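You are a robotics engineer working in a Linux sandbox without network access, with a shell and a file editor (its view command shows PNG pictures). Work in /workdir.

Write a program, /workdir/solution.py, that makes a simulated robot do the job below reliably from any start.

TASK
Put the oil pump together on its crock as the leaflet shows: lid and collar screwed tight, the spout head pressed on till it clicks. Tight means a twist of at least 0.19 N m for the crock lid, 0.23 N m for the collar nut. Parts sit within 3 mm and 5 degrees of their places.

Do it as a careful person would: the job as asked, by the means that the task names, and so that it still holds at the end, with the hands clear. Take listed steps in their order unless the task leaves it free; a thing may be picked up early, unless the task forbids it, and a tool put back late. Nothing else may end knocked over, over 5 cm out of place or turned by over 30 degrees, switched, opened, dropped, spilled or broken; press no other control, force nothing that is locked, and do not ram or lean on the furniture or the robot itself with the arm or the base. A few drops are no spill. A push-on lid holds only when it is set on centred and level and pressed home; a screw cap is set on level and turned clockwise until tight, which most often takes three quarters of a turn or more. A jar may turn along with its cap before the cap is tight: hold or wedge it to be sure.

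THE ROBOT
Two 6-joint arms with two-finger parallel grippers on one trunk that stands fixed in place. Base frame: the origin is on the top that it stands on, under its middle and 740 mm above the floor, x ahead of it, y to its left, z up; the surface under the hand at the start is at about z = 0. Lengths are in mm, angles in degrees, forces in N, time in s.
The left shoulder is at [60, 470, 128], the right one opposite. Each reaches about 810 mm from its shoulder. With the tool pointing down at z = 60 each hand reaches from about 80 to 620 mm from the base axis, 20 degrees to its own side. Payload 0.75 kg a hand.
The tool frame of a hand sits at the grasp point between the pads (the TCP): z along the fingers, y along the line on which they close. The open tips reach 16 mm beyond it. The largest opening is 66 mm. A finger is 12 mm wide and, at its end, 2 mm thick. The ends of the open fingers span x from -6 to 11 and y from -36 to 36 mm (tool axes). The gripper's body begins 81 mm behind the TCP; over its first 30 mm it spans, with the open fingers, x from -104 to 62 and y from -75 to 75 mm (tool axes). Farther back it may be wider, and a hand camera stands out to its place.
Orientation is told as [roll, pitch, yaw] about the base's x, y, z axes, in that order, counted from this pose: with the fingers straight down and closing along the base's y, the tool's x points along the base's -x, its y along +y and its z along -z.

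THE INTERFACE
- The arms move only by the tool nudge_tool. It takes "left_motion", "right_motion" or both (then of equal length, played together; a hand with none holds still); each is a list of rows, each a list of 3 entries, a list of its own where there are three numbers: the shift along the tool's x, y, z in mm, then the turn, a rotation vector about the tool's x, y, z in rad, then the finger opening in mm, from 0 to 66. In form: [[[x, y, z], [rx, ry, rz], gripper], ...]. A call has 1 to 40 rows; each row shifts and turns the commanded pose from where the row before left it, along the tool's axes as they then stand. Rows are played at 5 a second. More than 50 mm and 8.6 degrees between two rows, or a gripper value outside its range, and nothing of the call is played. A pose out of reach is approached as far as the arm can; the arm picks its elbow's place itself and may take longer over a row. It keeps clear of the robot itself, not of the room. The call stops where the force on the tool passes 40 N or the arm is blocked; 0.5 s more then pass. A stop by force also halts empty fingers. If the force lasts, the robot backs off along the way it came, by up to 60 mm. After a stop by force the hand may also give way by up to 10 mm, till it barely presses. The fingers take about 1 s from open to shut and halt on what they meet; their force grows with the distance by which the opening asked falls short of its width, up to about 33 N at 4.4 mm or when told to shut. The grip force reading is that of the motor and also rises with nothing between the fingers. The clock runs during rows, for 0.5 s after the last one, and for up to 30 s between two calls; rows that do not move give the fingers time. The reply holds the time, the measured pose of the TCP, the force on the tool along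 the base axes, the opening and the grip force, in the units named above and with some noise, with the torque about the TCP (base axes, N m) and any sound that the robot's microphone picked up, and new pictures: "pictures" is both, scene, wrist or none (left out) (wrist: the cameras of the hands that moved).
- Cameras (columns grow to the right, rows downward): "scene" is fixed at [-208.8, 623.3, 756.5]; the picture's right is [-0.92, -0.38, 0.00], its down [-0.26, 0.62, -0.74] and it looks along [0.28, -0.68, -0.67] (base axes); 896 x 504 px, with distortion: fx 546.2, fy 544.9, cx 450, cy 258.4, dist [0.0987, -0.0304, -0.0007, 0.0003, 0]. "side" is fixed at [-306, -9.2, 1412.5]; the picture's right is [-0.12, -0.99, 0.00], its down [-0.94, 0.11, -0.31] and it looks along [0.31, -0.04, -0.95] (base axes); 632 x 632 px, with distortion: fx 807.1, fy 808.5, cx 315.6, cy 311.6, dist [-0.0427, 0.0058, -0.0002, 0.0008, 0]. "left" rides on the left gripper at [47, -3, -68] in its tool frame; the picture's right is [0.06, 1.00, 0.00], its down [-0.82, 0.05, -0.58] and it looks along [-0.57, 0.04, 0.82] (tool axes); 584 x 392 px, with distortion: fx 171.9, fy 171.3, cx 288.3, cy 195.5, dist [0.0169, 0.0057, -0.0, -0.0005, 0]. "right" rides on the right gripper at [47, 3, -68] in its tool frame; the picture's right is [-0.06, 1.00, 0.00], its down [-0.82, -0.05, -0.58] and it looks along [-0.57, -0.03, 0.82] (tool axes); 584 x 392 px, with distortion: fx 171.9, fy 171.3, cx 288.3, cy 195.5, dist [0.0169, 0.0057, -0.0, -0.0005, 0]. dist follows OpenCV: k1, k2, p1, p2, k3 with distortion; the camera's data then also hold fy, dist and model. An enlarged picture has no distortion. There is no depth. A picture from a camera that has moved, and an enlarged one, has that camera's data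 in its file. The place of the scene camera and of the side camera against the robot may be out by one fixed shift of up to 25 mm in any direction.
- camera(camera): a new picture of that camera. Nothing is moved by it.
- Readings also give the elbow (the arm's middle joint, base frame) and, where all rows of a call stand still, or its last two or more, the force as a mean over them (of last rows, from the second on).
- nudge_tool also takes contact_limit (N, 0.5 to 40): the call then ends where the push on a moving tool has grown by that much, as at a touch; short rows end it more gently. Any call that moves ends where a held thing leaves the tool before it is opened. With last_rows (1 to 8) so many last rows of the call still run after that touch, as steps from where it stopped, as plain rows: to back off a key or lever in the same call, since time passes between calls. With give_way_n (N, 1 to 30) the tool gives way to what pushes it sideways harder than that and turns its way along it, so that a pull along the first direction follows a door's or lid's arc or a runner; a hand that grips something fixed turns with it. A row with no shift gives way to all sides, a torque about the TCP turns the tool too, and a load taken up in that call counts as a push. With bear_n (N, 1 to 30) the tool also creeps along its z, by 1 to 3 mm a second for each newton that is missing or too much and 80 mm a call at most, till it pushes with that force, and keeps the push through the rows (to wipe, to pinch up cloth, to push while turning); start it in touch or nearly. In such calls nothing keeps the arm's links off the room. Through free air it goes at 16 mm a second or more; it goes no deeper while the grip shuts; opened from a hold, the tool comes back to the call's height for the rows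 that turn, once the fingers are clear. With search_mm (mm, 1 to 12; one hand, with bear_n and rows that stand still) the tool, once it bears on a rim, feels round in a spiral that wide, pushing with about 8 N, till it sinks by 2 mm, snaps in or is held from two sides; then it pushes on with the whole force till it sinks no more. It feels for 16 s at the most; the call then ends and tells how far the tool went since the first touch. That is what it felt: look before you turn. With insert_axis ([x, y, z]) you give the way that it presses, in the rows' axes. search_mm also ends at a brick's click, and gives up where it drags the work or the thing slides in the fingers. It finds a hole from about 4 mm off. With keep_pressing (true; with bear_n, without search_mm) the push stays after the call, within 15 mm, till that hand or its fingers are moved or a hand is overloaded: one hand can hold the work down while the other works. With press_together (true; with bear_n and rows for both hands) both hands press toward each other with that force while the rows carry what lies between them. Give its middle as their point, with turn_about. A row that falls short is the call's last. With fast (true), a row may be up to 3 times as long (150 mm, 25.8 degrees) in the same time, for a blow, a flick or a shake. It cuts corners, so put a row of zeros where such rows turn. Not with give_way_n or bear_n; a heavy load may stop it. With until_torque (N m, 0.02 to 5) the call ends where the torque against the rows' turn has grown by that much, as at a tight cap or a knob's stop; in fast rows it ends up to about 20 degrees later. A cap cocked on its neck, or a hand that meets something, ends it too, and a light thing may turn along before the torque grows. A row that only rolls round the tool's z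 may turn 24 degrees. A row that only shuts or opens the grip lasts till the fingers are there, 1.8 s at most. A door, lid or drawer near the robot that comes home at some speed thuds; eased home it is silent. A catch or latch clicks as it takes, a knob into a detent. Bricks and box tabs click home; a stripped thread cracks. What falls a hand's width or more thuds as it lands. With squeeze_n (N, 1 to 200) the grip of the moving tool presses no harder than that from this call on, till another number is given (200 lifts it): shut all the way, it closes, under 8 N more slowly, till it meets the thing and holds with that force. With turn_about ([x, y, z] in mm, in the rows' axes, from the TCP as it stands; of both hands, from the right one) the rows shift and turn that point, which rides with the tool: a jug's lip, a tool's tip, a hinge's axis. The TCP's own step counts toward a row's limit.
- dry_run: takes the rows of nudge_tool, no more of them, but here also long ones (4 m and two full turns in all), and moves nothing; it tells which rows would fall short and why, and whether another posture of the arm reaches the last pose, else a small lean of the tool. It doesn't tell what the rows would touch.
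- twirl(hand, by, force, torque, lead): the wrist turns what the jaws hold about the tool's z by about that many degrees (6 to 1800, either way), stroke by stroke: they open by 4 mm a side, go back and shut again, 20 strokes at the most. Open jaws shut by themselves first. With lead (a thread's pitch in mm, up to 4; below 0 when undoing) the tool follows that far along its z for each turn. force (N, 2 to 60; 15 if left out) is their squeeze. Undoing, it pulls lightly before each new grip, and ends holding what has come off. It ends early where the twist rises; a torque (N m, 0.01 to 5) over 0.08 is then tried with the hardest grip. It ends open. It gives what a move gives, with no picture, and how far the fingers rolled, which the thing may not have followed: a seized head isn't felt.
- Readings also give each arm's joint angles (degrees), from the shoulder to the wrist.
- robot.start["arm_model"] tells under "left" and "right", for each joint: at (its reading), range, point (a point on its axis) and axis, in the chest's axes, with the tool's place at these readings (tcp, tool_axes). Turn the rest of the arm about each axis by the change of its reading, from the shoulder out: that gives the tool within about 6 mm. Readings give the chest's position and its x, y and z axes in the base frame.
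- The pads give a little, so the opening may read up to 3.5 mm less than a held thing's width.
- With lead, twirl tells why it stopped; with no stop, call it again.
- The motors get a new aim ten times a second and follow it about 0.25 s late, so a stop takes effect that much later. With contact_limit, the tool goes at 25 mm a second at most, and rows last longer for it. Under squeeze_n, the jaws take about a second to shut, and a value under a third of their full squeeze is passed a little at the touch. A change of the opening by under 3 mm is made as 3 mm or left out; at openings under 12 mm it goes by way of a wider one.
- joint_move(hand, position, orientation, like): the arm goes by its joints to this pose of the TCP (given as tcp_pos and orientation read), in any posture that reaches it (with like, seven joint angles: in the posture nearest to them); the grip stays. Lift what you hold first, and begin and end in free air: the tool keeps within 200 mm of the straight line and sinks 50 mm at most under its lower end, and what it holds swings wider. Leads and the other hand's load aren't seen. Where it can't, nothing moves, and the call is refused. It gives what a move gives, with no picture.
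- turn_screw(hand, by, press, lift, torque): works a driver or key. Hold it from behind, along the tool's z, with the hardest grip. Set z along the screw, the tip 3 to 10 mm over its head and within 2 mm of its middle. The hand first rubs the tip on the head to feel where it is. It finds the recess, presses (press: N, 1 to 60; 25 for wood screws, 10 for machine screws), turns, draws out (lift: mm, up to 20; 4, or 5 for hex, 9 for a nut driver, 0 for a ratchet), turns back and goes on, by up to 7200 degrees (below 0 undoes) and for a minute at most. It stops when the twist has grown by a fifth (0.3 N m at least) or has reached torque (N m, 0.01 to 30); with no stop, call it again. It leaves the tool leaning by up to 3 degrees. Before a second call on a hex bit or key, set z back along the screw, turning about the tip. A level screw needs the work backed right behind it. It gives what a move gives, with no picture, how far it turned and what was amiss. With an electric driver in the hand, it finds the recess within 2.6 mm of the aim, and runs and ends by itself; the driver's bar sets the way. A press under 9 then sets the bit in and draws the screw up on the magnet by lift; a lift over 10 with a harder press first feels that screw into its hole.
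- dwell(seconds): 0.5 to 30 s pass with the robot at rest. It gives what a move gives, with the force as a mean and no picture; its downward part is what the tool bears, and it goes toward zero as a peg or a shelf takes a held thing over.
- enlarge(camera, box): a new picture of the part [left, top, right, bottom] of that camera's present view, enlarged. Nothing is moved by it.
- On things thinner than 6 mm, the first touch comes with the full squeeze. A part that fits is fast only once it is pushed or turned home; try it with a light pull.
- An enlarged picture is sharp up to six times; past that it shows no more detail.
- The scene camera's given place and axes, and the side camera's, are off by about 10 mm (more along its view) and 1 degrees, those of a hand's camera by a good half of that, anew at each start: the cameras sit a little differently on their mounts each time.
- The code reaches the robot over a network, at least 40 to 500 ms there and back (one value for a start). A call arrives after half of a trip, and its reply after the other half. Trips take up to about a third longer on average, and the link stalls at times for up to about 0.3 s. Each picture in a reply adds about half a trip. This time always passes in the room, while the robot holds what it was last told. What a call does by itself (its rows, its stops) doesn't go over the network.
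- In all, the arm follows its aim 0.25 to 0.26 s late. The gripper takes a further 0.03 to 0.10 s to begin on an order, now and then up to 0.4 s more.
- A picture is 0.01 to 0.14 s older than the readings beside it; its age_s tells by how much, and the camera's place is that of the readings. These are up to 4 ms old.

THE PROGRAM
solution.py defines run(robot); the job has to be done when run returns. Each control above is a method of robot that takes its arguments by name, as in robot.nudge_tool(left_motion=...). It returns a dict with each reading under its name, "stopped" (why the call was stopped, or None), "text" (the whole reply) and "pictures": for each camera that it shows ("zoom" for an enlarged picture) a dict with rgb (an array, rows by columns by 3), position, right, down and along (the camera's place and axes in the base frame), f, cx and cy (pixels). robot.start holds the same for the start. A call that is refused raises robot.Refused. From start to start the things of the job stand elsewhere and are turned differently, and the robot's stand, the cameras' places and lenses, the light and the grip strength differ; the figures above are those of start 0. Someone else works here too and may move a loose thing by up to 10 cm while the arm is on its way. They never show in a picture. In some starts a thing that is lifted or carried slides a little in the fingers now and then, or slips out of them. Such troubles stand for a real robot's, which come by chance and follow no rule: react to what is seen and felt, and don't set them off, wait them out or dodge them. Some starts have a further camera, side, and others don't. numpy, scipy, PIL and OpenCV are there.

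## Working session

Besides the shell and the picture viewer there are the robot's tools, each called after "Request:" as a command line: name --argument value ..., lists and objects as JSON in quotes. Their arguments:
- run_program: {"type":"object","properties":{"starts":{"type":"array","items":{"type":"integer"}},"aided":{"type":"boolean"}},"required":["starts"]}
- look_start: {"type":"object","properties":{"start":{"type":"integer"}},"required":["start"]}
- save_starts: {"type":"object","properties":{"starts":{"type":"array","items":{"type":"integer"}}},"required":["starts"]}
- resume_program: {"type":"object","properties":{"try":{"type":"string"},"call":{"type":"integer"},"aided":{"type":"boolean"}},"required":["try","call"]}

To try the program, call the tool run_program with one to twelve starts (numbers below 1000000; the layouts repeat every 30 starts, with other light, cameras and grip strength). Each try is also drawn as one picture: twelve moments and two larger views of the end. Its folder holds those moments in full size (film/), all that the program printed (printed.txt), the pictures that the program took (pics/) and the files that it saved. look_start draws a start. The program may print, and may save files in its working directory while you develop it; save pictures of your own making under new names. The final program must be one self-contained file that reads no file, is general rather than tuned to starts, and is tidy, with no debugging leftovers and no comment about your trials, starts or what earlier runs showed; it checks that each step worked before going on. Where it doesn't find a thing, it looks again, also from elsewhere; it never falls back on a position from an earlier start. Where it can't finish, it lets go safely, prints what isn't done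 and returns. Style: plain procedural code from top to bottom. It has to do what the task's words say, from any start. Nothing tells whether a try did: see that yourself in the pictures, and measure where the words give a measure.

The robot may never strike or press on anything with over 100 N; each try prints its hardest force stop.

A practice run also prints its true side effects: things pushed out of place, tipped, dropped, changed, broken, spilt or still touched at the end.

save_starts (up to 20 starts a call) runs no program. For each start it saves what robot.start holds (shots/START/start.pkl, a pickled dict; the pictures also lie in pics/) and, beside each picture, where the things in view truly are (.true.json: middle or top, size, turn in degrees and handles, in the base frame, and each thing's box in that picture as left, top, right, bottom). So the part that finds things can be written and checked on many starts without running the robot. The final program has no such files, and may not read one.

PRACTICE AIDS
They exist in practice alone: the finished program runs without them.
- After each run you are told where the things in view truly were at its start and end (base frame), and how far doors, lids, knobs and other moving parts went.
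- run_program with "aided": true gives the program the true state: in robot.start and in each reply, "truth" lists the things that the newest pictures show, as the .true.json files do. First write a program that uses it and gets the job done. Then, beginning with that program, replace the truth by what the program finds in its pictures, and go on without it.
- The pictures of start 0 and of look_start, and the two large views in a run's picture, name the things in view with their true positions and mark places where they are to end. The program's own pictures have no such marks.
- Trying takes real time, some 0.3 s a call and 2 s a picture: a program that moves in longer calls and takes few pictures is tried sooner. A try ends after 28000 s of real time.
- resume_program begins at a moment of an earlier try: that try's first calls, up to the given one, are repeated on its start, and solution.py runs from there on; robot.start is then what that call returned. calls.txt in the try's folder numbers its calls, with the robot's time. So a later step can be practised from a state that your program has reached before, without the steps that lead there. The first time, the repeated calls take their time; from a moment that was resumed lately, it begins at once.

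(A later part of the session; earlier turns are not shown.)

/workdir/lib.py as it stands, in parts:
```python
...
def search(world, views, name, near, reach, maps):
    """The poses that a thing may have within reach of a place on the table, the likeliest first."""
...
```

```bash
cd /workdir && grep -n "screw\|EXC\|grip \|truth crock\|truth collar\|truth lid\|=====" runs/044_start198/trace.txt | cut -c1-200 | awk '/===== collar/{p=1} p' | head -150
```

```text
444:[395] ===== collar
471:[416]   grip 0 -> 49.6 26.9
482:[462]   grip 66.0 -> 66.0 0.0
497:[469]   truth collar [187.0, -22.0, 150.0] yaw 171.0 tilt 0 [139.0, 161.0] {}
501:[483]   grip 0 -> 49.9 27.4
502:[484]   screw 104.0 did 103.7 twist 0.08 [186.6 -19.4 160. ] F [-3.6 10.4  3. ] Tq [-0.08, -0.05, 0.08]
503:[485]   screw 104.0 did 104.1 twist 0.03 [186.3 -20.  157.5] F [-0.3 -3.  17.3] Tq [0.62, 0.08, 0.03]
504:[486]   screw 104.0 did 103.7 twist 0.06 [187.5 -20.4 154.4] F [-1.7  7.4  6.7] Tq [-0.03, 0.31, 0.05]
506:[488]   grip 66 -> 65.7 0.0
511:[501]   grip 0 -> 49.6 27.0
512:[502]   screw 104.0 did 103.4 twist 0.07 [185.7 -19.4 156.9] F [-3.3 15.7  5.6] Tq [-0.26, 0.06, 0.07]
513:[503]   screw 104.0 did 103.9 twist 0.06 [187.8 -19.4 155.3] F [-0.8  6.4 12.9] Tq [0.31, 0.35, 0.05]
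514:[504]   screw 104.0 did 104.2 twist 0.03 [187.8 -21.1 153.7] F [ 1.8 -5.7 17.8] Tq [0.62, -0.1, 0.04]
516:[506]   grip 66 -> 65.7 0.0
521:[512]   grip 0 -> 50.2 27.4
522:[513]   screw 104.0 did 103.1 twist 0.02 [187.7 -20.5 155.9] F [-2.1  8.6  2. ] Tq [-0.3, -0.13, 0.02]
523:[514]   screw 104.0 did 103.7 twist 0.06 [186.5 -20.9 153.4] F [ 2.3 -7.6 16.2] Tq [0.54, 0.33, 0.05]
525:[515]   screw 104.0 did 89.4 twist -0.27 [186.  -19.7 151.8] F [-1.1  7.1  0.3] Tq [-0.42, 0.0, -0.27]
526:[516]   screw 4.0 did 1.0 twist 0.21 [186.4 -19.9 151.3] F [ 1.  -5.7 14.3] Tq [0.55, 0.02, 0.22]
527:[517]   screw 2.2 did 3.3 twist -0.03 [187.4 -20.8 151. ] F [ 1.2  1.1 15. ] Tq [0.44, 0.12, -0.03]
528:[518]   screw 4.0 did 4.4 twist -0.06 [188.5 -22.1 148.2] F [ 1.1 -4.2 18.2] Tq [0.51, 0.02, -0.05]
529:[519]   screw 4.0 did 2.1 twist 0.21 [188.9 -22.4 147. ] F [ 1.5 -4.7 19.5] Tq [0.55, 0.05, 0.22]
530:[520]   screw 2.2 did 1.6 twist 0.34 [188.9 -22.4 146.8] F [-2.1  7.8 15.1] Tq [0.29, -0.17, 0.36]
531:[521]   screw 1.0 did 0.9 twist 0.40 [188.8 -22.5 146.7] F [-0.3 -1.  23.7] Tq [0.84, -0.07, 0.42]
533:[523]   grip 66 -> 65.1 0.1
538:[532]   grip 0 -> 49.9 27.0
540:[533]   screw 104.0 did 5.2 twist -0.28 [186.  -24.6 153.9] F [-0.6  2.3 -0.5] Tq [-0.3, 0.09, -0.28]
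541:[534]   screw 4.0 did 1.2 twist 0.15 [185.8 -25.  153.5] F [ 1.2 -8.2 14.6] Tq [0.43, 0.29, 0.15]
542:[535]   screw 3.0 did 2.8 twist 0.18 [185.8 -25.4 152.3] F [ 0.3 -7.4 16.1] Tq [0.49, 0.09, 0.18]
543:[536]   screw 2.6 did 2.2 twist 0.29 [185.4 -25.6 151.2] F [ 0.3 -2.1 15.4] Tq [0.41, 0.16, 0.29]
544:[537]   screw 1.0 did 1.6 twist 0.14 [185.3 -26.1 149.8] F [ 0.1 -5.6 18.6] Tq [0.49, 0.2, 0.13]
545:[538]   screw 3.3 did 3.0 twist 0.19 [185.1 -26.8 147.2] F [ 0.8 -7.5 17.3] Tq [0.46, 0.09, 0.19]
546:[539]   screw 2.5 did 3.4 twist 0.02 [183.8 -27.7 146.4] F [ 0.8 -6.6 18.1] Tq [0.6, 0.31, 0.01]
547:[540]   screw 4.0 did 3.3 twist 0.19 [182.7 -28.6 146.3] F [-0.5 -1.  15.2] Tq [0.28, 0.44, 0.17]
549:[542]   grip 66 -> 66.0 0.1
554:[549]   grip 0 -> 47.7 26.2
556:[550]   screw 104.0 did 1.0 twist -0.08 [185.9 -28.8 153.8] F [-2.3 12.6 -8.2] Tq [-0.34, 0.07, -0.08]
557:[551]   screw 4.0 did 1.5 twist 0.27 [185.9 -30.6 152.8] F [-0.2 -4.6 10.6] Tq [0.09, 0.22, 0.27]
558:[552]   screw 1.3 did 1.2 twist 0.29 [185.6 -31.1 152.7] F [ 0.9 -6.8 17.2] Tq [0.48, 0.08, 0.29]
559:[553]   screw 1.1 did 0.5 twist 0.38 [185.2 -31.1 152.5] F [-1.5  4.  13. ] Tq [0.23, 0.27, 0.37]
560:[554]   screw 1.0 did 2.1 twist 0.22 [184.1 -33.8 148.1] F [-1.5  3.7 11.1] Tq [0.09, -0.01, 0.22]
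561:[555]   screw 2.1 did 1.6 twist 0.29 [183.6 -35.1 146.6] F [  0.8 -10.1  21.2] Tq [0.58, 0.09, 0.3]
562:[556]   screw 1.0 did 0.6 twist 0.43 [183.4 -35.2 146.5] F [-2.9  3.6 14.3] Tq [0.05, -0.11, 0.44]
563:[557]   screw 1.0 did 0.9 twist 0.39 [183.2 -35.3 146.5] F [ 0.8 -9.1 25.3] Tq [0.76, 0.11, 0.39]
565:[559]   grip 66 -> 66.0 0.0
570:[570]   grip 0 -> 42.8 26.8
571:[570]   EXC Mishap('the fingers did not close on the collar')
572:[570]   truth collar [188.0, -23.0, 142.0] yaw -36.0 tilt 0 [131.0, 154.0] {}
573:[570]   truth crock [188.0, -23.0, 54.0] yaw -94.0 tilt 0 [0.0, 108.0] {}
574:[571]   grip 58.8 -> 58.6 0.1
577:[572] ===== collar
594:[574]   truth collar [188.0, -23.0, 142.0] yaw -36.0 tilt 0 [131.0, 154.0] {}
598:[587]   grip 0 -> 50.2 27.1
600:[588]   screw 104.0 did 2.1 twist -0.34 [187.1 -19.8 156.2] F [-0.8 12.  -0.9] Tq [-0.36, -0.01, -0.34]
601:[589]   screw 4.0 did 0.4 twist 0.22 [187.1 -20.1 155.8] F [ 1.9 -5.3 16.3] Tq [0.42, 0.14, 0.22]
602:[590]   screw 2.1 did 2.4 twist 0.19 [186.9 -20.7 154.7] F [ 1.1 -5.  17. ] Tq [0.45, 0.29, 0.19]
603:[591]   screw 2.5 did 4.1 twist -0.06 [186.2 -22.  153.3] F [ 1.1 -4.1 16.4] Tq [0.44, 0.09, -0.06]
604:[592]   screw 4.0 did 3.0 twist 0.14 [185.7 -22.6 152. ] F [-0.3 -1.2 14.5] Tq [0.41, 0.22, 0.14]
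605:[593]   screw 3.2 did 3.4 twist 0.07 [185.5 -23.3 149.3] F [ 1.2 -6.9 19.2] Tq [0.43, 0.18, 0.07]
606:[594]   screw 4.0 did 2.5 twist 0.32 [185.3 -23.4 147.9] F [-1.2  1.4 13.9] Tq [0.25, 0.31, 0.31]
607:[595]   screw 1.0 did 1.7 twist 0.22 [185.5 -23.7 146.5] F [ 0.6 -5.6 19.5] Tq [0.54, 0.19, 0.22]
608:[596]   screw 2.1 did 0.9 twist 0.39 [185.4 -23.7 146.4] F [-0.3 -3.7 20.6] Tq [0.63, 0.45, 0.38]
609:[597]   screw 1.0 did 0.9 twist 0.46 [185.3 -23.7 146.4] F [ 0.8 -2.8 20.2] Tq [0.6, 0.43, 0.45]
611:[599]   grip 66 -> 65.7 0.0
616:[606]   grip 0 -> 49.6 26.9
618:[607]   screw 104.0 did 1.8 twist -0.24 [187.  -22.6 154.2] F [-1.2  4.5 -0.6] Tq [-0.1, 0.07, -0.24]
619:[608]   screw 4.0 did 0.1 twist 0.31 [187.  -22.8 154. ] F [ 0.8 -6.5 15.2] Tq [0.54, 0.05, 0.31]
620:[609]   screw 1.0 did 1.3 twist 0.24 [186.7 -23.5 153.2] F [ 0.2 -5.5 16.4] Tq [0.5, 0.08, 0.24]
621:[610]   screw 1.8 did 2.8 twist 0.10 [186.1 -25.2 152.5] F [ 0.9 -3.9 15.4] Tq [0.43, 0.23, 0.09]
622:[611]   screw 3.9 did 3.8 twist 0.19 [184.6 -27.3 149.6] F [ 0.8 -7.8 16.5] Tq [0.45, 0.03, 0.19]
623:[612]   screw 2.6 did 2.5 twist 0.13 [184.1 -28.1 147.5] F [ 0.7 -9.  16.8] Tq [0.45, -0.05, 0.13]
624:[613]   screw 3.5 did 1.9 twist 0.32 [183.6 -28.9 146.8] F [ 0.1 -7.1 17.6] Tq [0.44, 0.11, 0.32]
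625:[614]   screw 1.0 did 0.7 twist 0.43 [183.4 -29.  146.4] F [-1.1 -3.  18.1] Tq [0.58, 0.1, 0.43]
627:[616]   grip 66 -> 65.4 0.0
632:[626]   grip 0 -> 47.1 26.6
634:[627]   screw 104.0 did 6.7 twist -0.15 [184.5 -31.  152.6] F [-2.2 15.4 -2.6] Tq [-0.45, 0.03, -0.15]
635:[628]   screw 4.0 did 1.9 twist 0.16 [184.1 -32.5 152.6] F [-1.9  5.6  6.5] Tq [-0.11, 0.04, 0.16]
636:[629]   screw 3.0 did 2.8 twist 0.19 [182.8 -35.1 150. ] F [ 0.6 -8.1 17.9] Tq [0.57, 0.07, 0.19]
637:[630]   screw 2.6 did 3.8 twist -0.13 [179.3 -38.3 147. ] F [  2.  -12.6  12. ] Tq [0.56, -0.17, -0.12]
638:[631]   screw 4.0 did 4.2 twist -0.00 [173.3 -43.9 142.9] F [  1.2 -20.   18.2] Tq [0.67, -0.11, 0.01]
639:[632]   screw 4.0 did 3.2 twist 0.12 [168.7 -45.1 141.3] F [ -1.2 -17.6  19.2] Tq [0.73, -0.21, 0.14]
641:[633]   screw 3.6 did 4.7 twist -0.05 [157.  -47.4 139.5] F [-2.7  6.8 -4.1] Tq [-0.15, -0.14, -0.04]
642:[634]   screw 4.0 did 3.2 twist 0.03 [156.6 -49.8 135.1] F [-1.4 -6.   6.1] Tq [0.31, -0.15, 0.04]
644:[636]   grip 66 -> 66.0 0.0
649:[650]   grip 0 -> 0.0 18.9
650:[650]   EXC Mishap('the fingers did not close on the collar')
651:[650]   truth collar [184.0, -21.0, 142.0] yaw -47.0 tilt 0 [131.0, 153.0] {}
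652:[650]   truth crock [184.0, -21.0, 54.0] yaw -99.0 tilt 0 [0.0, 108.0] {}
653:[651]   grip 16.0 -> 16.1 0.1
656:[652] ===== collar
687:[662]   truth collar [184.0, -21.0, 142.0] yaw -47.0 tilt 0 [131.0, 153.0] {}
691:[675]   grip 0 -> 49.0 26.9
693:[676]   screw 104.0 did 1.3 twist -0.18 [183.1 -18.3 155.7] F [-2.   6.4 -0.8] Tq [-0.24, 0.0, -0.18]
694:[677]   screw 4.0 did 0.2 twist 0.36 [183.2 -18.5 155.5] F [ 0.  -4.3 15.4] Tq [0.52, 0.05, 0.36]
695:[678]   screw 1.0 did 0.6 twist 0.48 [183.1 -18.7 155.1] F [ 1.5 -3.9 17.6] Tq [0.48, 0.17, 0.48]
697:[680]   grip 66 -> 66.0 0.0
712:[683]   truth collar [184.0, -21.0, 142.0] yaw -49.0 tilt 0 [131.0, 153.0] {}
713:[683]   truth collar [184.0, -21.0, 142.0] yaw -49.0 tilt 0 [131.0, 153.0] {}
714:[683]   truth crock [184.0, -21.0, 54.0] yaw -99.0 tilt 0 [0.0, 108.0] {}
716:[683] ===== spout
742:[700]   grip 0 -> 42.2 27.2
757:[724]   grip 66 -> 66.0 0.1
767:[727]   truth crock [184.0, -21.0, 54.0] yaw -99.0 tilt 0 [0.0, 108.0] {}
```

```bash
cd /workdir && grep -l "yaws" runs/*/trace.txt runs/*/printed.txt 2>/dev/null | head -20; ls; grep -n "screw\|EXC\|grip \|truth crock\|=====" runs/044_start196/trace.txt | cut -c1-160 | grep -v '!!' | awk '/===== lid/{p=1} /===== barrel/{p=0} /===== collar/{p=1} p' | head -120
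```

```text
runs/034_start13/trace.txt
runs/034_start14/trace.txt
runs/034_start15/trace.txt
runs/034_start17/trace.txt
runs/034_start19/trace.txt
runs/034_start35/trace.txt
runs/034_start36/trace.txt
runs/034_start4/trace.txt
runs/034_start5/trace.txt
runs/034_start6/trace.txt
__pycache__
b2.py
b3.py
b4.py
bore.py
build.py
cal6.pkl
camfit.py
camfit1.pkl
camfit3.pkl
dev.py
drop.py
drop2.py
e1.py
e2.py
e3.py
e4.py
e5.py
ed.py
ex.py
fing.pkl
fitlab.py
full.py
kinfit.py
lib.py
meas.py
mont.py
off.py
pics
pics.py
pl.py
raw.py
res.py
runs
sh.py
sheet.py
shots
sim1.py
solution.py
src
src_bak1
src_bak2
src_bak3
src_bak4
src_bak5
src_bak6
src_bak7
src_bak8
start0
t.py
t10.py
t11.py
t12.py
t13.py
t14.py
t15.py
t16.py
t17.py
t18.py
t19.py
t2.py
t20.py
t21.py
t22.py
t23.py
t24.py
t25.py
t26.py
t27.py
t28.py
t3.py
t30.py
t31.py
t32.py
t33.py
t34.py
t35.py
t36.py
t37.py
t38.py
t39.py
t4.py
t40.py
t41.py
t42.py
t43.py
t44.py
t45.py
t46.py
t47.py
t48.py
t5.py
t6.py
t7.py
t8.py
t9.py
tab.py
v
3:[34] ===== lid
20:[53]   grip 0 -> 52.9 33.1
30:[84]   grip 66 -> 65.9 0.0
49:[105]   grip 0 -> 52.1 32.9
50:[106]   screw 104.0 did 103.7 twist 0.08 [184.3 -18.9 140.6] F [ 0.9 -4.2 15.8] Tq [0.48, 0.3, 0.08]
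51:[107]   screw 104.0 did 104.1 twist 0.04 [190.6 -19.6 139.2] F [-1.6 11.5  4.7] Tq [-0.04, 0.47, 0.03]
52:[108]   screw 104.0 did 103.8 twist 0.10 [190.5 -21.8 137.2] F [ 3.4 -9.7 15.9] Tq [0.55, 0.13, 0.1]
54:[110]   grip 66 -> 65.3 0.1
59:[125]   grip 0 -> 52.5 32.9
60:[126]   screw 104.0 did 103.4 twist 0.07 [190.8 -21.4 136. ] F [-5.8 22.3  4.3] Tq [-0.27, -0.2, 0.07]
61:[127]   screw 104.0 did 103.7 twist 0.16 [206.1 -21.7 133.8] F [2.1 5.9 6.9] Tq [0.29, 0.54, 0.15]
63:[129]   grip 66 -> 65.1 0.1
68:[137]   grip 0 -> 52.5 32.9
69:[138]   screw 104.0 did 103.5 twist 0.11 [207.  -25.9 133.1] F [  3.3 -16.5  18.4] Tq [1.23, 0.02, 0.11]
70:[139]   screw 104.0 did 103.8 twist 0.10 [203.1 -26.8 131.6] F [-0.7 -4.7 11.9] Tq [0.16, 0.38, 0.08]
72:[141]   grip 66 -> 65.1 0.1
77:[151]   grip 0 -> 52.1 33.0
79:[152]   screw 104.0 did 45.5 twist -0.18 [203.7 -26.1 131.8] F [ 3.2 -7.1  1.9] Tq [0.14, 0.01, -0.18]
80:[153]   screw 4.0 did 1.6 twist 0.25 [203.5 -26.  131.4] F [ 1.  -8.  16.1] Tq [0.75, 0.24, 0.24]
81:[154]   screw 1.6 did 1.3 twist 0.29 [203.5 -26.  131.4] F [ 0.8 -4.3 17.2] Tq [0.64, 0.4, 0.28]
82:[155]   screw 1.0 did 0.8 twist 0.29 [203.4 -26.1 131.3] F [-0.4 -3.5 19.2] Tq [0.7, 0.38, 0.28]
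83:[156]   screw 1.0 did 1.3 twist 0.31 [203.4 -26.  131.2] F [-1.3  5.  17. ] Tq [0.7, 0.18, 0.3]
84:[157]   screw 1.0 did 0.5 twist 0.36 [203.4 -26.  131.2] F [-2.9  7.7 19.1] Tq [0.65, 0.49, 0.34]
85:[158]   screw 1.0 did 1.0 twist 0.37 [203.4 -26.  131.2] F [-0.3  0.9 23.5] Tq [1.07, 0.58, 0.35]
87:[160]   grip 66 -> 65.5 0.1
104:[163]   truth crock [206.0, -26.0, 54.0] yaw -111.0 tilt 0 [0.0, 108.0] {}
461:[390] ===== collar
488:[410]   grip 0 -> 50.2 32.4
499:[461]   grip 66.0 -> 65.9 0.1
518:[483]   grip 0 -> 48.5 32.6
519:[484]   screw 104.0 did 103.7 twist 0.05 [203.9 -24.5 159.9] F [-5.2 13.9  1.6] Tq [-0.23, -0.15, 0.05]
520:[485]   screw 104.0 did 103.9 twist 0.06 [204.9 -24.3 158.1] F [ 2.3 -6.6 18.3] Tq [0.6, 0.45, 0.05]
521:[486]   screw 104.0 did 103.6 twist 0.08 [205.  -25.6 156.5] F [-0.3 -0.5 12.8] Tq [0.07, 0.17, 0.08]
523:[488]   grip 66 -> 65.5 0.0
528:[496]   grip 0 -> 50.0 32.5
529:[497]   screw 104.0 did 103.2 twist 0.08 [205.3 -25.3 158.6] F [-0.2  3.4  5.6] Tq [-0.07, 0.19, 0.07]
530:[498]   screw 104.0 did 104.0 twist 0.08 [204.3 -25.2 156.1] F [ 1.2 -7.1 15.6] Tq [0.33, 0.36, 0.07]
531:[499]   screw 104.0 did 104.5 twist 0.01 [204.9 -25.3 153.6] F [ 0.7 -1.3 15.1] Tq [0.3, 0.2, 0.01]
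533:[501]   grip 66 -> 65.9 0.0
538:[513]   grip 0 -> 50.2 32.9
539:[514]   screw 104.0 did 103.6 twist 0.08 [204.2 -25.1 159.2] F [-0.9  1.  16.7] Tq [0.41, 0.19, 0.08]
540:[515]   screw 104.0 did 103.8 twist 0.08 [204.1 -26.5 156.5] F [-0.7 -0.5 18.5] Tq [0.48, 0.11, 0.08]
542:[516]   screw 104.0 did 88.9 twist -0.22 [205.1 -25.5 154.4] F [-0.2  1.7  0. ] Tq [-0.21, -0.13, -0.22]
543:[517]   screw 4.0 did 0.8 twist 0.29 [205.1 -25.3 154.2] F [ 1.5 -8.9 15.8] Tq [0.66, -0.09, 0.3]
544:[518]   screw 1.4 did 1.0 twist 0.39 [205.1 -25.3 154.1] F [ 1.2 -6.5 19.1] Tq [0.61, 0.1, 0.39]
545:[519]   screw 1.0 did 1.2 twist 0.32 [205.1 -25.4 154.1] F [-1.  -1.3 20.2] Tq [0.59, -0.01, 0.33]
546:[520]   screw 1.0 did 0.7 twist 0.37 [205.2 -25.4 154. ] F [-0.4 -2.4 21.4] Tq [0.63, -0.03, 0.38]
547:[521]   screw 1.0 did 1.0 twist 0.36 [205.2 -25.4 153.9] F [-3.4  9.5 15.1] Tq [0.15, -0.03, 0.36]
548:[522]   screw 1.0 did 1.0 twist 0.37 [205.3 -25.4 153.7] F [-2.3  5.  22.2] Tq [0.54, 0.01, 0.38]
549:[523]   screw 1.0 did 1.2 twist 0.35 [206.3 -26.  150.6] F [-0.3 -1.  20.9] Tq [0.5, 0.02, 0.36]
550:[524]   screw 1.0 did 0.8 twist 0.35 [206.3 -26.1 150.5] F [ 0.6 -2.1 22.5] Tq [0.53, 0.07, 0.36]
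552:[526]   grip 66 -> 65.7 0.2
557:[534]   grip 0 -> 48.5 33.1
559:[535]   screw 104.0 did 2.3 twist -0.32 [205.2 -26.5 155.7] F [-1.3  4.4 -0.4] Tq [-0.33, -0.13, -0.32]
560:[536]   screw 4.0 did 0.3 twist 0.26 [205.2 -26.4 155.5] F [ 2.8 -8.8 14.8] Tq [0.41, 0.24, 0.26]
561:[537]   screw 1.8 did 0.5 twist 0.37 [205.2 -26.4 155.4] F [ 1.5 -7.4 18.3] Tq [0.36, 0.4, 0.36]
562:[538]   screw 1.0 did 1.0 twist 0.46 [205.2 -26.5 155.3] F [-1.6  2.9 15.3] Tq [0.24, 0.39, 0.45]
564:[540]   grip 66 -> 65.9 0.0
581:[543]   truth crock [207.0, -27.0, 54.0] yaw -112.0 tilt 0 [0.0, 108.0] {}
583:[543] ===== spout
609:[563]   grip 0 -> 42.2 32.9
627:[592]   grip 66 -> 65.9 0.1
637:[595]   truth crock [207.0, -27.0, 54.0] yaw -112.0 tilt 0 [0.0, 108.0] {}
```

```bash
cd /workdir && ls runs/044_start185 runs/044_start185/film; python -c "
from PIL import Image
import glob
for f in sorted(glob.glob('runs/044_start185/film/*'))+glob.glob('runs/044_start185/*.png'):
    try: print(f, Image.open(f).size)
    except Exception as e: print(f,e)
"; cat runs/044_start185/printed.txt | tail -20
```

```text
runs/044_start185:
calls.txt
film
film.png
pics
plays.pkl
printed.txt
s
solution.py
trace.txt
views
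w_ball_262.pkl
w_barrel_159.pkl
w_barrel_185.pkl
w_collar_425.pkl
w_collar_623.pkl
w_lid_34.pkl
w_rod_367.pkl
w_spout_662.pkl
w_spring_310.pkl

runs/044_start185/film:
00_0s.png
01_39s.png
02_104s.png
03_151s.png
04_222s.png
05_320s.png
06_394s.png
07_543s.png
08_747s.png
09_926s.png
10_1085s.png
11_1250s.png
runs/044_start185/film/00_0s.png (640, 400)
runs/044_start185/film/01_39s.png (640, 400)
runs/044_start185/film/02_104s.png (640, 400)
runs/044_start185/film/03_151s.png (640, 400)
runs/044_start185/film/04_222s.png (640, 400)
runs/044_start185/film/05_320s.png (640, 400)
runs/044_start185/film/06_394s.png (640, 400)
runs/044_start185/film/07_543s.png (640, 400)
runs/044_start185/film/08_747s.png (640, 400)
runs/044_start185/film/09_926s.png (640, 400)
runs/044_start185/film/10_1085s.png (640, 400)
runs/044_start185/film/11_1250s.png (640, 400)
runs/044_start185/film.png (1280, 1000)
Mishap: the barrel slipped out of the fingers.
Mishap: the fingers did not close on the collar.
The pump is put together.
```

View /workdir/runs/044_start185/film.png

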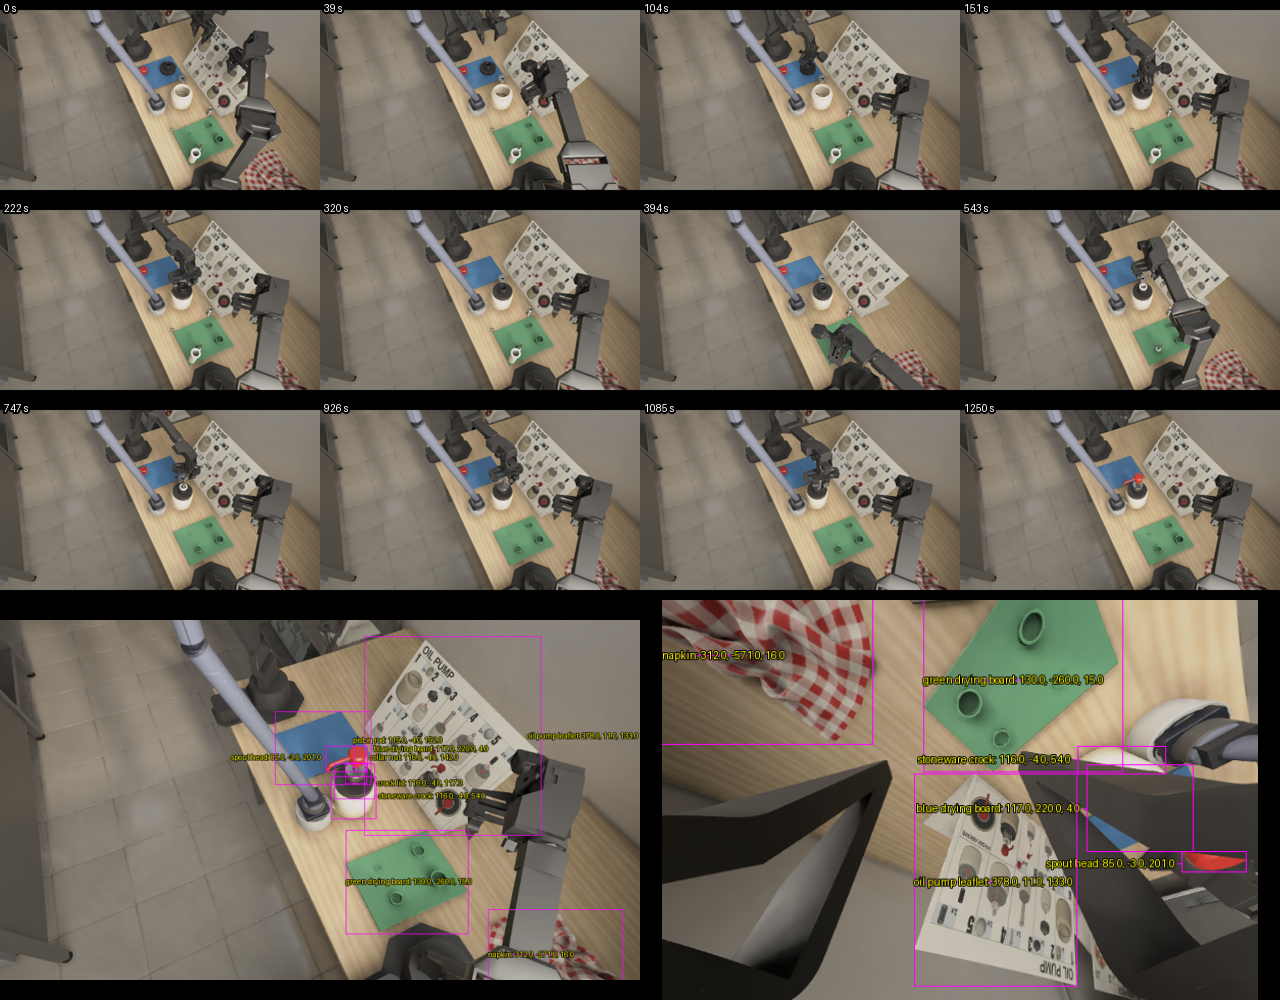

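```bash
cd /workdir && cat pl.py; python pl.py runs/044_start196 104 160 2>&1 | cut -c1-230 | grep -v "^$" | head -80
```

```text
from dev import *
run,a,b=sys.argv[1],int(sys.argv[2]),int(sys.argv[3]); f=open(f'runs/{run}/plays.pkl','rb')
while True:
    try: n,rows,k,before,after,st=pickle.load(f)
    except EOFError: break
    if a<=n<=b:
        for h in rows: print(n,h,len(rows[h]),k,'row0',np.array(rows[h][0][0]),np.degrees(rows[h][0][1]),'| J',after[h][0],'P',after[h][1][:3,3],'F',after[h][2],st)
Traceback (most recent call last):
  File "/workdir/pl.py", line 2, in <module>
    run,a,b=sys.argv[1],int(sys.argv[2]),int(sys.argv[3]); f=open(f'runs/{run}/plays.pkl','rb')
                                                             ~~~~^^^^^^^^^^^^^^^^^^^^^^^^^^^^^^
FileNotFoundError: [Errno 2] No such file or directory: 'runs/runs/044_start196/plays.pkl'
```

```bash
cd /workdir && cat > t49.py <<'EOF'
import re,glob,sys,numpy as np
for f in sorted(sum([glob.glob(p+'/trace.txt') for p in sys.argv[1:]],[])):
    part=None; out={}; cro=[]
    for l in open(f):
        m=re.search(r'===== (\w+)',l)
        if m: part=m.group(1)
        m=re.search(r'truth crock \[(\S+), (\S+), \S+ yaw (\S+)',l)
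        if m: out.setdefault(part,{})['crock']=tuple(float(x) for x in m.groups())
        m=re.search(r'screw (\S+) did (\S+) twist (\S+) \[\s*(\S+)\s+(\S+)\s+(\S+?)\s*\]',l)
        if m: out.setdefault(part,{}).setdefault('s',[]).append([float(x) for x in m.groups()])
        if 'grip 0 ->' in l: out.setdefault(part,{}).setdefault('g',[]).append(float(l.split()[-1]))
    s=f.split('/')[1]
    for p in('lid','collar'):
        if p in out and 's' in out[p]:
            S=np.array(out[p]['s']); s+=' | %s grips %d F%.0f n%d small%d turn %.0f drift %.0f,%.0f zmin %.0f tw %.2f crock %s'%(p,len(out[p]['g'])-1,out[p]['g'][-1],len(S),(S[:,0]<5).sum(),S[:,1].sum(),*(S[-1,3:5]-S[0,3:5]),S[:,5].min(),S[-1,2],out[p].get('crock'))
    print(s)
EOF
python t49.py 'runs/044_*' 'runs/040_*' 'runs/039_*'
```

```text
039_start150 | lid grips 4 F19 n17 small9 turn 728 drift 2,-1 zmin 132 tw 0.65 crock (188.0, -21.0, -93.0)
039_start151 | lid grips 3 F24 n15 small8 turn 711 drift 1,-1 zmin 132 tw 0.42 crock (188.0, -21.0, -91.0)
039_start152 | lid grips 3 F33 n18 small11 turn 716 drift 1,-1 zmin 131 tw 0.39 crock (187.0, -21.0, -93.0)
039_start153 | lid grips 4 F22 n17 small10 turn 715 drift 1,-0 zmin 132 tw 0.40 crock (187.0, -21.0, -91.0)
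039_start155
039_start157 | lid grips 4 F21 n14 small7 turn 727 drift 1,0 zmin 132 tw 0.35 crock (187.0, -20.0, -90.0)
039_start158 | lid grips 4 F20 n11 small4 turn 724 drift 2,-1 zmin 132 tw 0.33 crock (187.0, -21.0, -91.0)
039_start160 | lid grips 3 F27 n16 small9 turn 729 drift 0,-1 zmin 131 tw 0.39 crock (188.0, -21.0, -91.0)
039_start161 | lid grips 4 F20 n12 small5 turn 721 drift 5,-4 zmin 132 tw 0.34 crock (192.0, -24.0, -98.0)
039_start163 | lid grips 3 F33 n20 small13 turn 733 drift 1,-1 zmin 132 tw 0.34 crock (187.0, -21.0, -91.0)
039_start166 | lid grips 3 F33 n17 small10 turn 717 drift 0,-0 zmin 131 tw 0.37 crock (187.0, -21.0, -91.0)
039_start168 | lid grips 4 F19 n17 small10 turn 717 drift 2,-1 zmin 131 tw 0.38 crock (188.0, -21.0, -91.0)
040_start150 | lid grips 3 F33 n14 small7 turn 728 drift 7,-2 zmin 132 tw 0.34 crock (192.0, -22.0, -95.0)
040_start151 | lid grips 3 F24 n13 small6 turn 725 drift 3,-1 zmin 131 tw 0.37 crock (189.0, -21.0, -92.0)
040_start152 | lid grips 3 F33 n17 small10 turn 729 drift 3,-2 zmin 130 tw 0.34 crock (189.0, -21.0, -92.0) | collar grips 5 F32 n21 small11 turn 944 drift -0,-0 zmin 149 tw 0.40 crock (189.0, -22.0, -93.0)
040_start153 | lid grips 3 F28 n14 small7 turn 710 drift 2,-0 zmin 132 tw 0.31 crock (188.0, -21.0, -91.0) | collar grips 4 F28 n19 small10 turn 934 drift 3,-2 zmin 148 tw 0.41 crock (188.0, -21.0, -91.0)
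040_start155 | lid grips 3 F33 n14 small7 turn 711 drift -0,-0 zmin 131 tw 0.35 crock (137.0, -20.0, -90.0)
040_start157 | lid grips 3 F28 n9 small2 turn 710 drift 0,1 zmin 133 tw 0.33 crock (186.0, -19.0, -91.0) | collar grips 5 F28 n17 small8 turn 917 drift 0,-0 zmin 154 tw 0.39 crock (188.0, -21.0, -90.0)
040_start158 | lid grips 3 F30 n12 small5 turn 713 drift 1,-0 zmin 132 tw 0.34 crock (187.0, -21.0, -91.0)
040_start160 | lid grips 3 F27 n15 small8 turn 713 drift 1,-1 zmin 131 tw 0.35 crock (188.0, -21.0, -91.0) | collar grips 6 F27 n16 small7 turn 924 drift 2,-1 zmin 152 tw 0.41 crock (189.0, -22.0, -92.0)
040_start161 | lid grips 3 F33 n20 small13 turn 731 drift 1,-0 zmin 132 tw 0.36 crock (188.0, -21.0, -91.0) | collar grips 6 F32 n21 small11 turn 954 drift 6,-5 zmin 148 tw 0.41 crock (192.0, -22.0, -96.0)
040_start163 | lid grips 3 F32 n19 small12 turn 740 drift 2,-1 zmin 132 tw 0.40 crock (188.0, -22.0, -92.0) | collar grips 4 F33 n15 small6 turn 916 drift 2,-1 zmin 151 tw 0.47 crock (189.0, -23.0, -93.0)
040_start166 | lid grips 3 F33 n13 small6 turn 714 drift 2,-1 zmin 130 tw 0.37 crock (188.0, -21.0, -92.0)
040_start168 | lid grips 3 F33 n16 small9 turn 719 drift 4,-3 zmin 131 tw 0.34 crock (190.0, -22.0, -94.0) | collar grips 5 F33 n19 small10 turn 929 drift 6,-2 zmin 148 tw 0.38 crock (192.0, -24.0, -96.0)
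044_start185 | lid grips 3 F33 n22 small14 turn 750 drift 1,-1 zmin 130 tw 0.43 crock (137.0, -22.0, -93.0) | collar grips 8 F33 n53 small40 turn 1021 drift -21,16 zmin 130 tw 0.38 crock (116.0, -4.0, -123.0)
044_start192 | lid grips 3 F33 n15 small8 turn 733 drift 2,-2 zmin 131 tw 0.39 crock (186.0, -22.0, -96.0) | collar grips 4 F33 n17 small8 turn 912 drift 1,-1 zmin 153 tw 0.41 crock (187.0, -23.0, -97.0)
044_start193 | lid grips 3 F32 n21 small13 turn 735 drift 2,-1 zmin 132 tw 0.51 crock (187.0, -22.0, -94.0) | collar grips 3 F32 n12 small3 turn 918 drift 2,-1 zmin 152 tw 0.44 crock (188.0, -23.0, -95.0)
044_start194 | lid grips 3 F30 n15 small8 turn 732 drift 1,-1 zmin 131 tw 0.34 crock (187.0, -20.0, -91.0) | collar grips 4 F29 n19 small10 turn 925 drift 1,-0 zmin 152 tw 0.37 crock (187.0, -22.0, -91.0)
044_start195 | lid grips 3 F28 n16 small9 turn 727 drift 3,-1 zmin 132 tw 0.34 crock (189.0, -21.0, -92.0) | collar grips 4 F28 n17 small8 turn 937 drift 2,-1 zmin 148 tw 0.40 crock (189.0, -22.0, -92.0)
044_start196 | lid grips 4 F33 n14 small6 turn 778 drift 19,-7 zmin 131 tw 0.37 crock (206.0, -26.0, -111.0) | collar grips 4 F33 n21 small11 turn 931 drift 1,-2 zmin 150 tw 0.46 crock (207.0, -27.0, -112.0)
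044_start197 | lid grips 4 F34 n19 small10 turn 709 drift 1,0 zmin 130 tw 0.38 crock (187.0, -20.0, -90.0) | collar grips 3 F33 n15 small4 turn 925 drift 0,-0 zmin 151 tw 0.39 crock (187.0, -21.0, -91.0)
044_start198 | lid grips 3 F27 n17 small10 turn 715 drift 1,-2 zmin 131 tw 0.35 crock (188.0, -22.0, -92.0) | collar grips 11 F27 n60 small45 turn 1034 drift -4,1 zmin 135 tw 0.48 crock (184.0, -21.0, -99.0)
044_start199 | lid grips 3 F25 n17 small10 turn 716 drift 3,-2 zmin 132 tw 0.34 crock (190.0, -22.0, -94.0) | collar grips 3 F25 n16 small7 turn 926 drift 0,-1 zmin 153 tw 0.43 crock (191.0, -23.0, -94.0)
044_start210 | lid grips 3 F33 n15 small8 turn 724 drift 3,-1 zmin 131 tw 0.39 crock (188.0, -21.0, -92.0) | collar grips 3 F33 n13 small4 turn 906 drift 1,-1 zmin 150 tw 0.40 crock (188.0, -22.0, -92.0)
044_start211 | lid grips 3 F34 n17 small10 turn 718 drift -0,0 zmin 132 tw 0.44 crock (187.0, -20.0, -90.0) | collar grips 9 F33 n55 small42 turn 1016 drift 5,2 zmin 140 tw 0.38 crock (192.0, -18.0, -85.0)
044_start212 | lid grips 4 F32 n19 small12 turn 730 drift 4,-2 zmin 132 tw 0.38 crock (189.0, -21.0, -92.0) | collar grips 4 F32 n28 small18 turn 951 drift -0,-6 zmin 147 tw 0.38 crock (189.0, -21.0, -92.0)
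```

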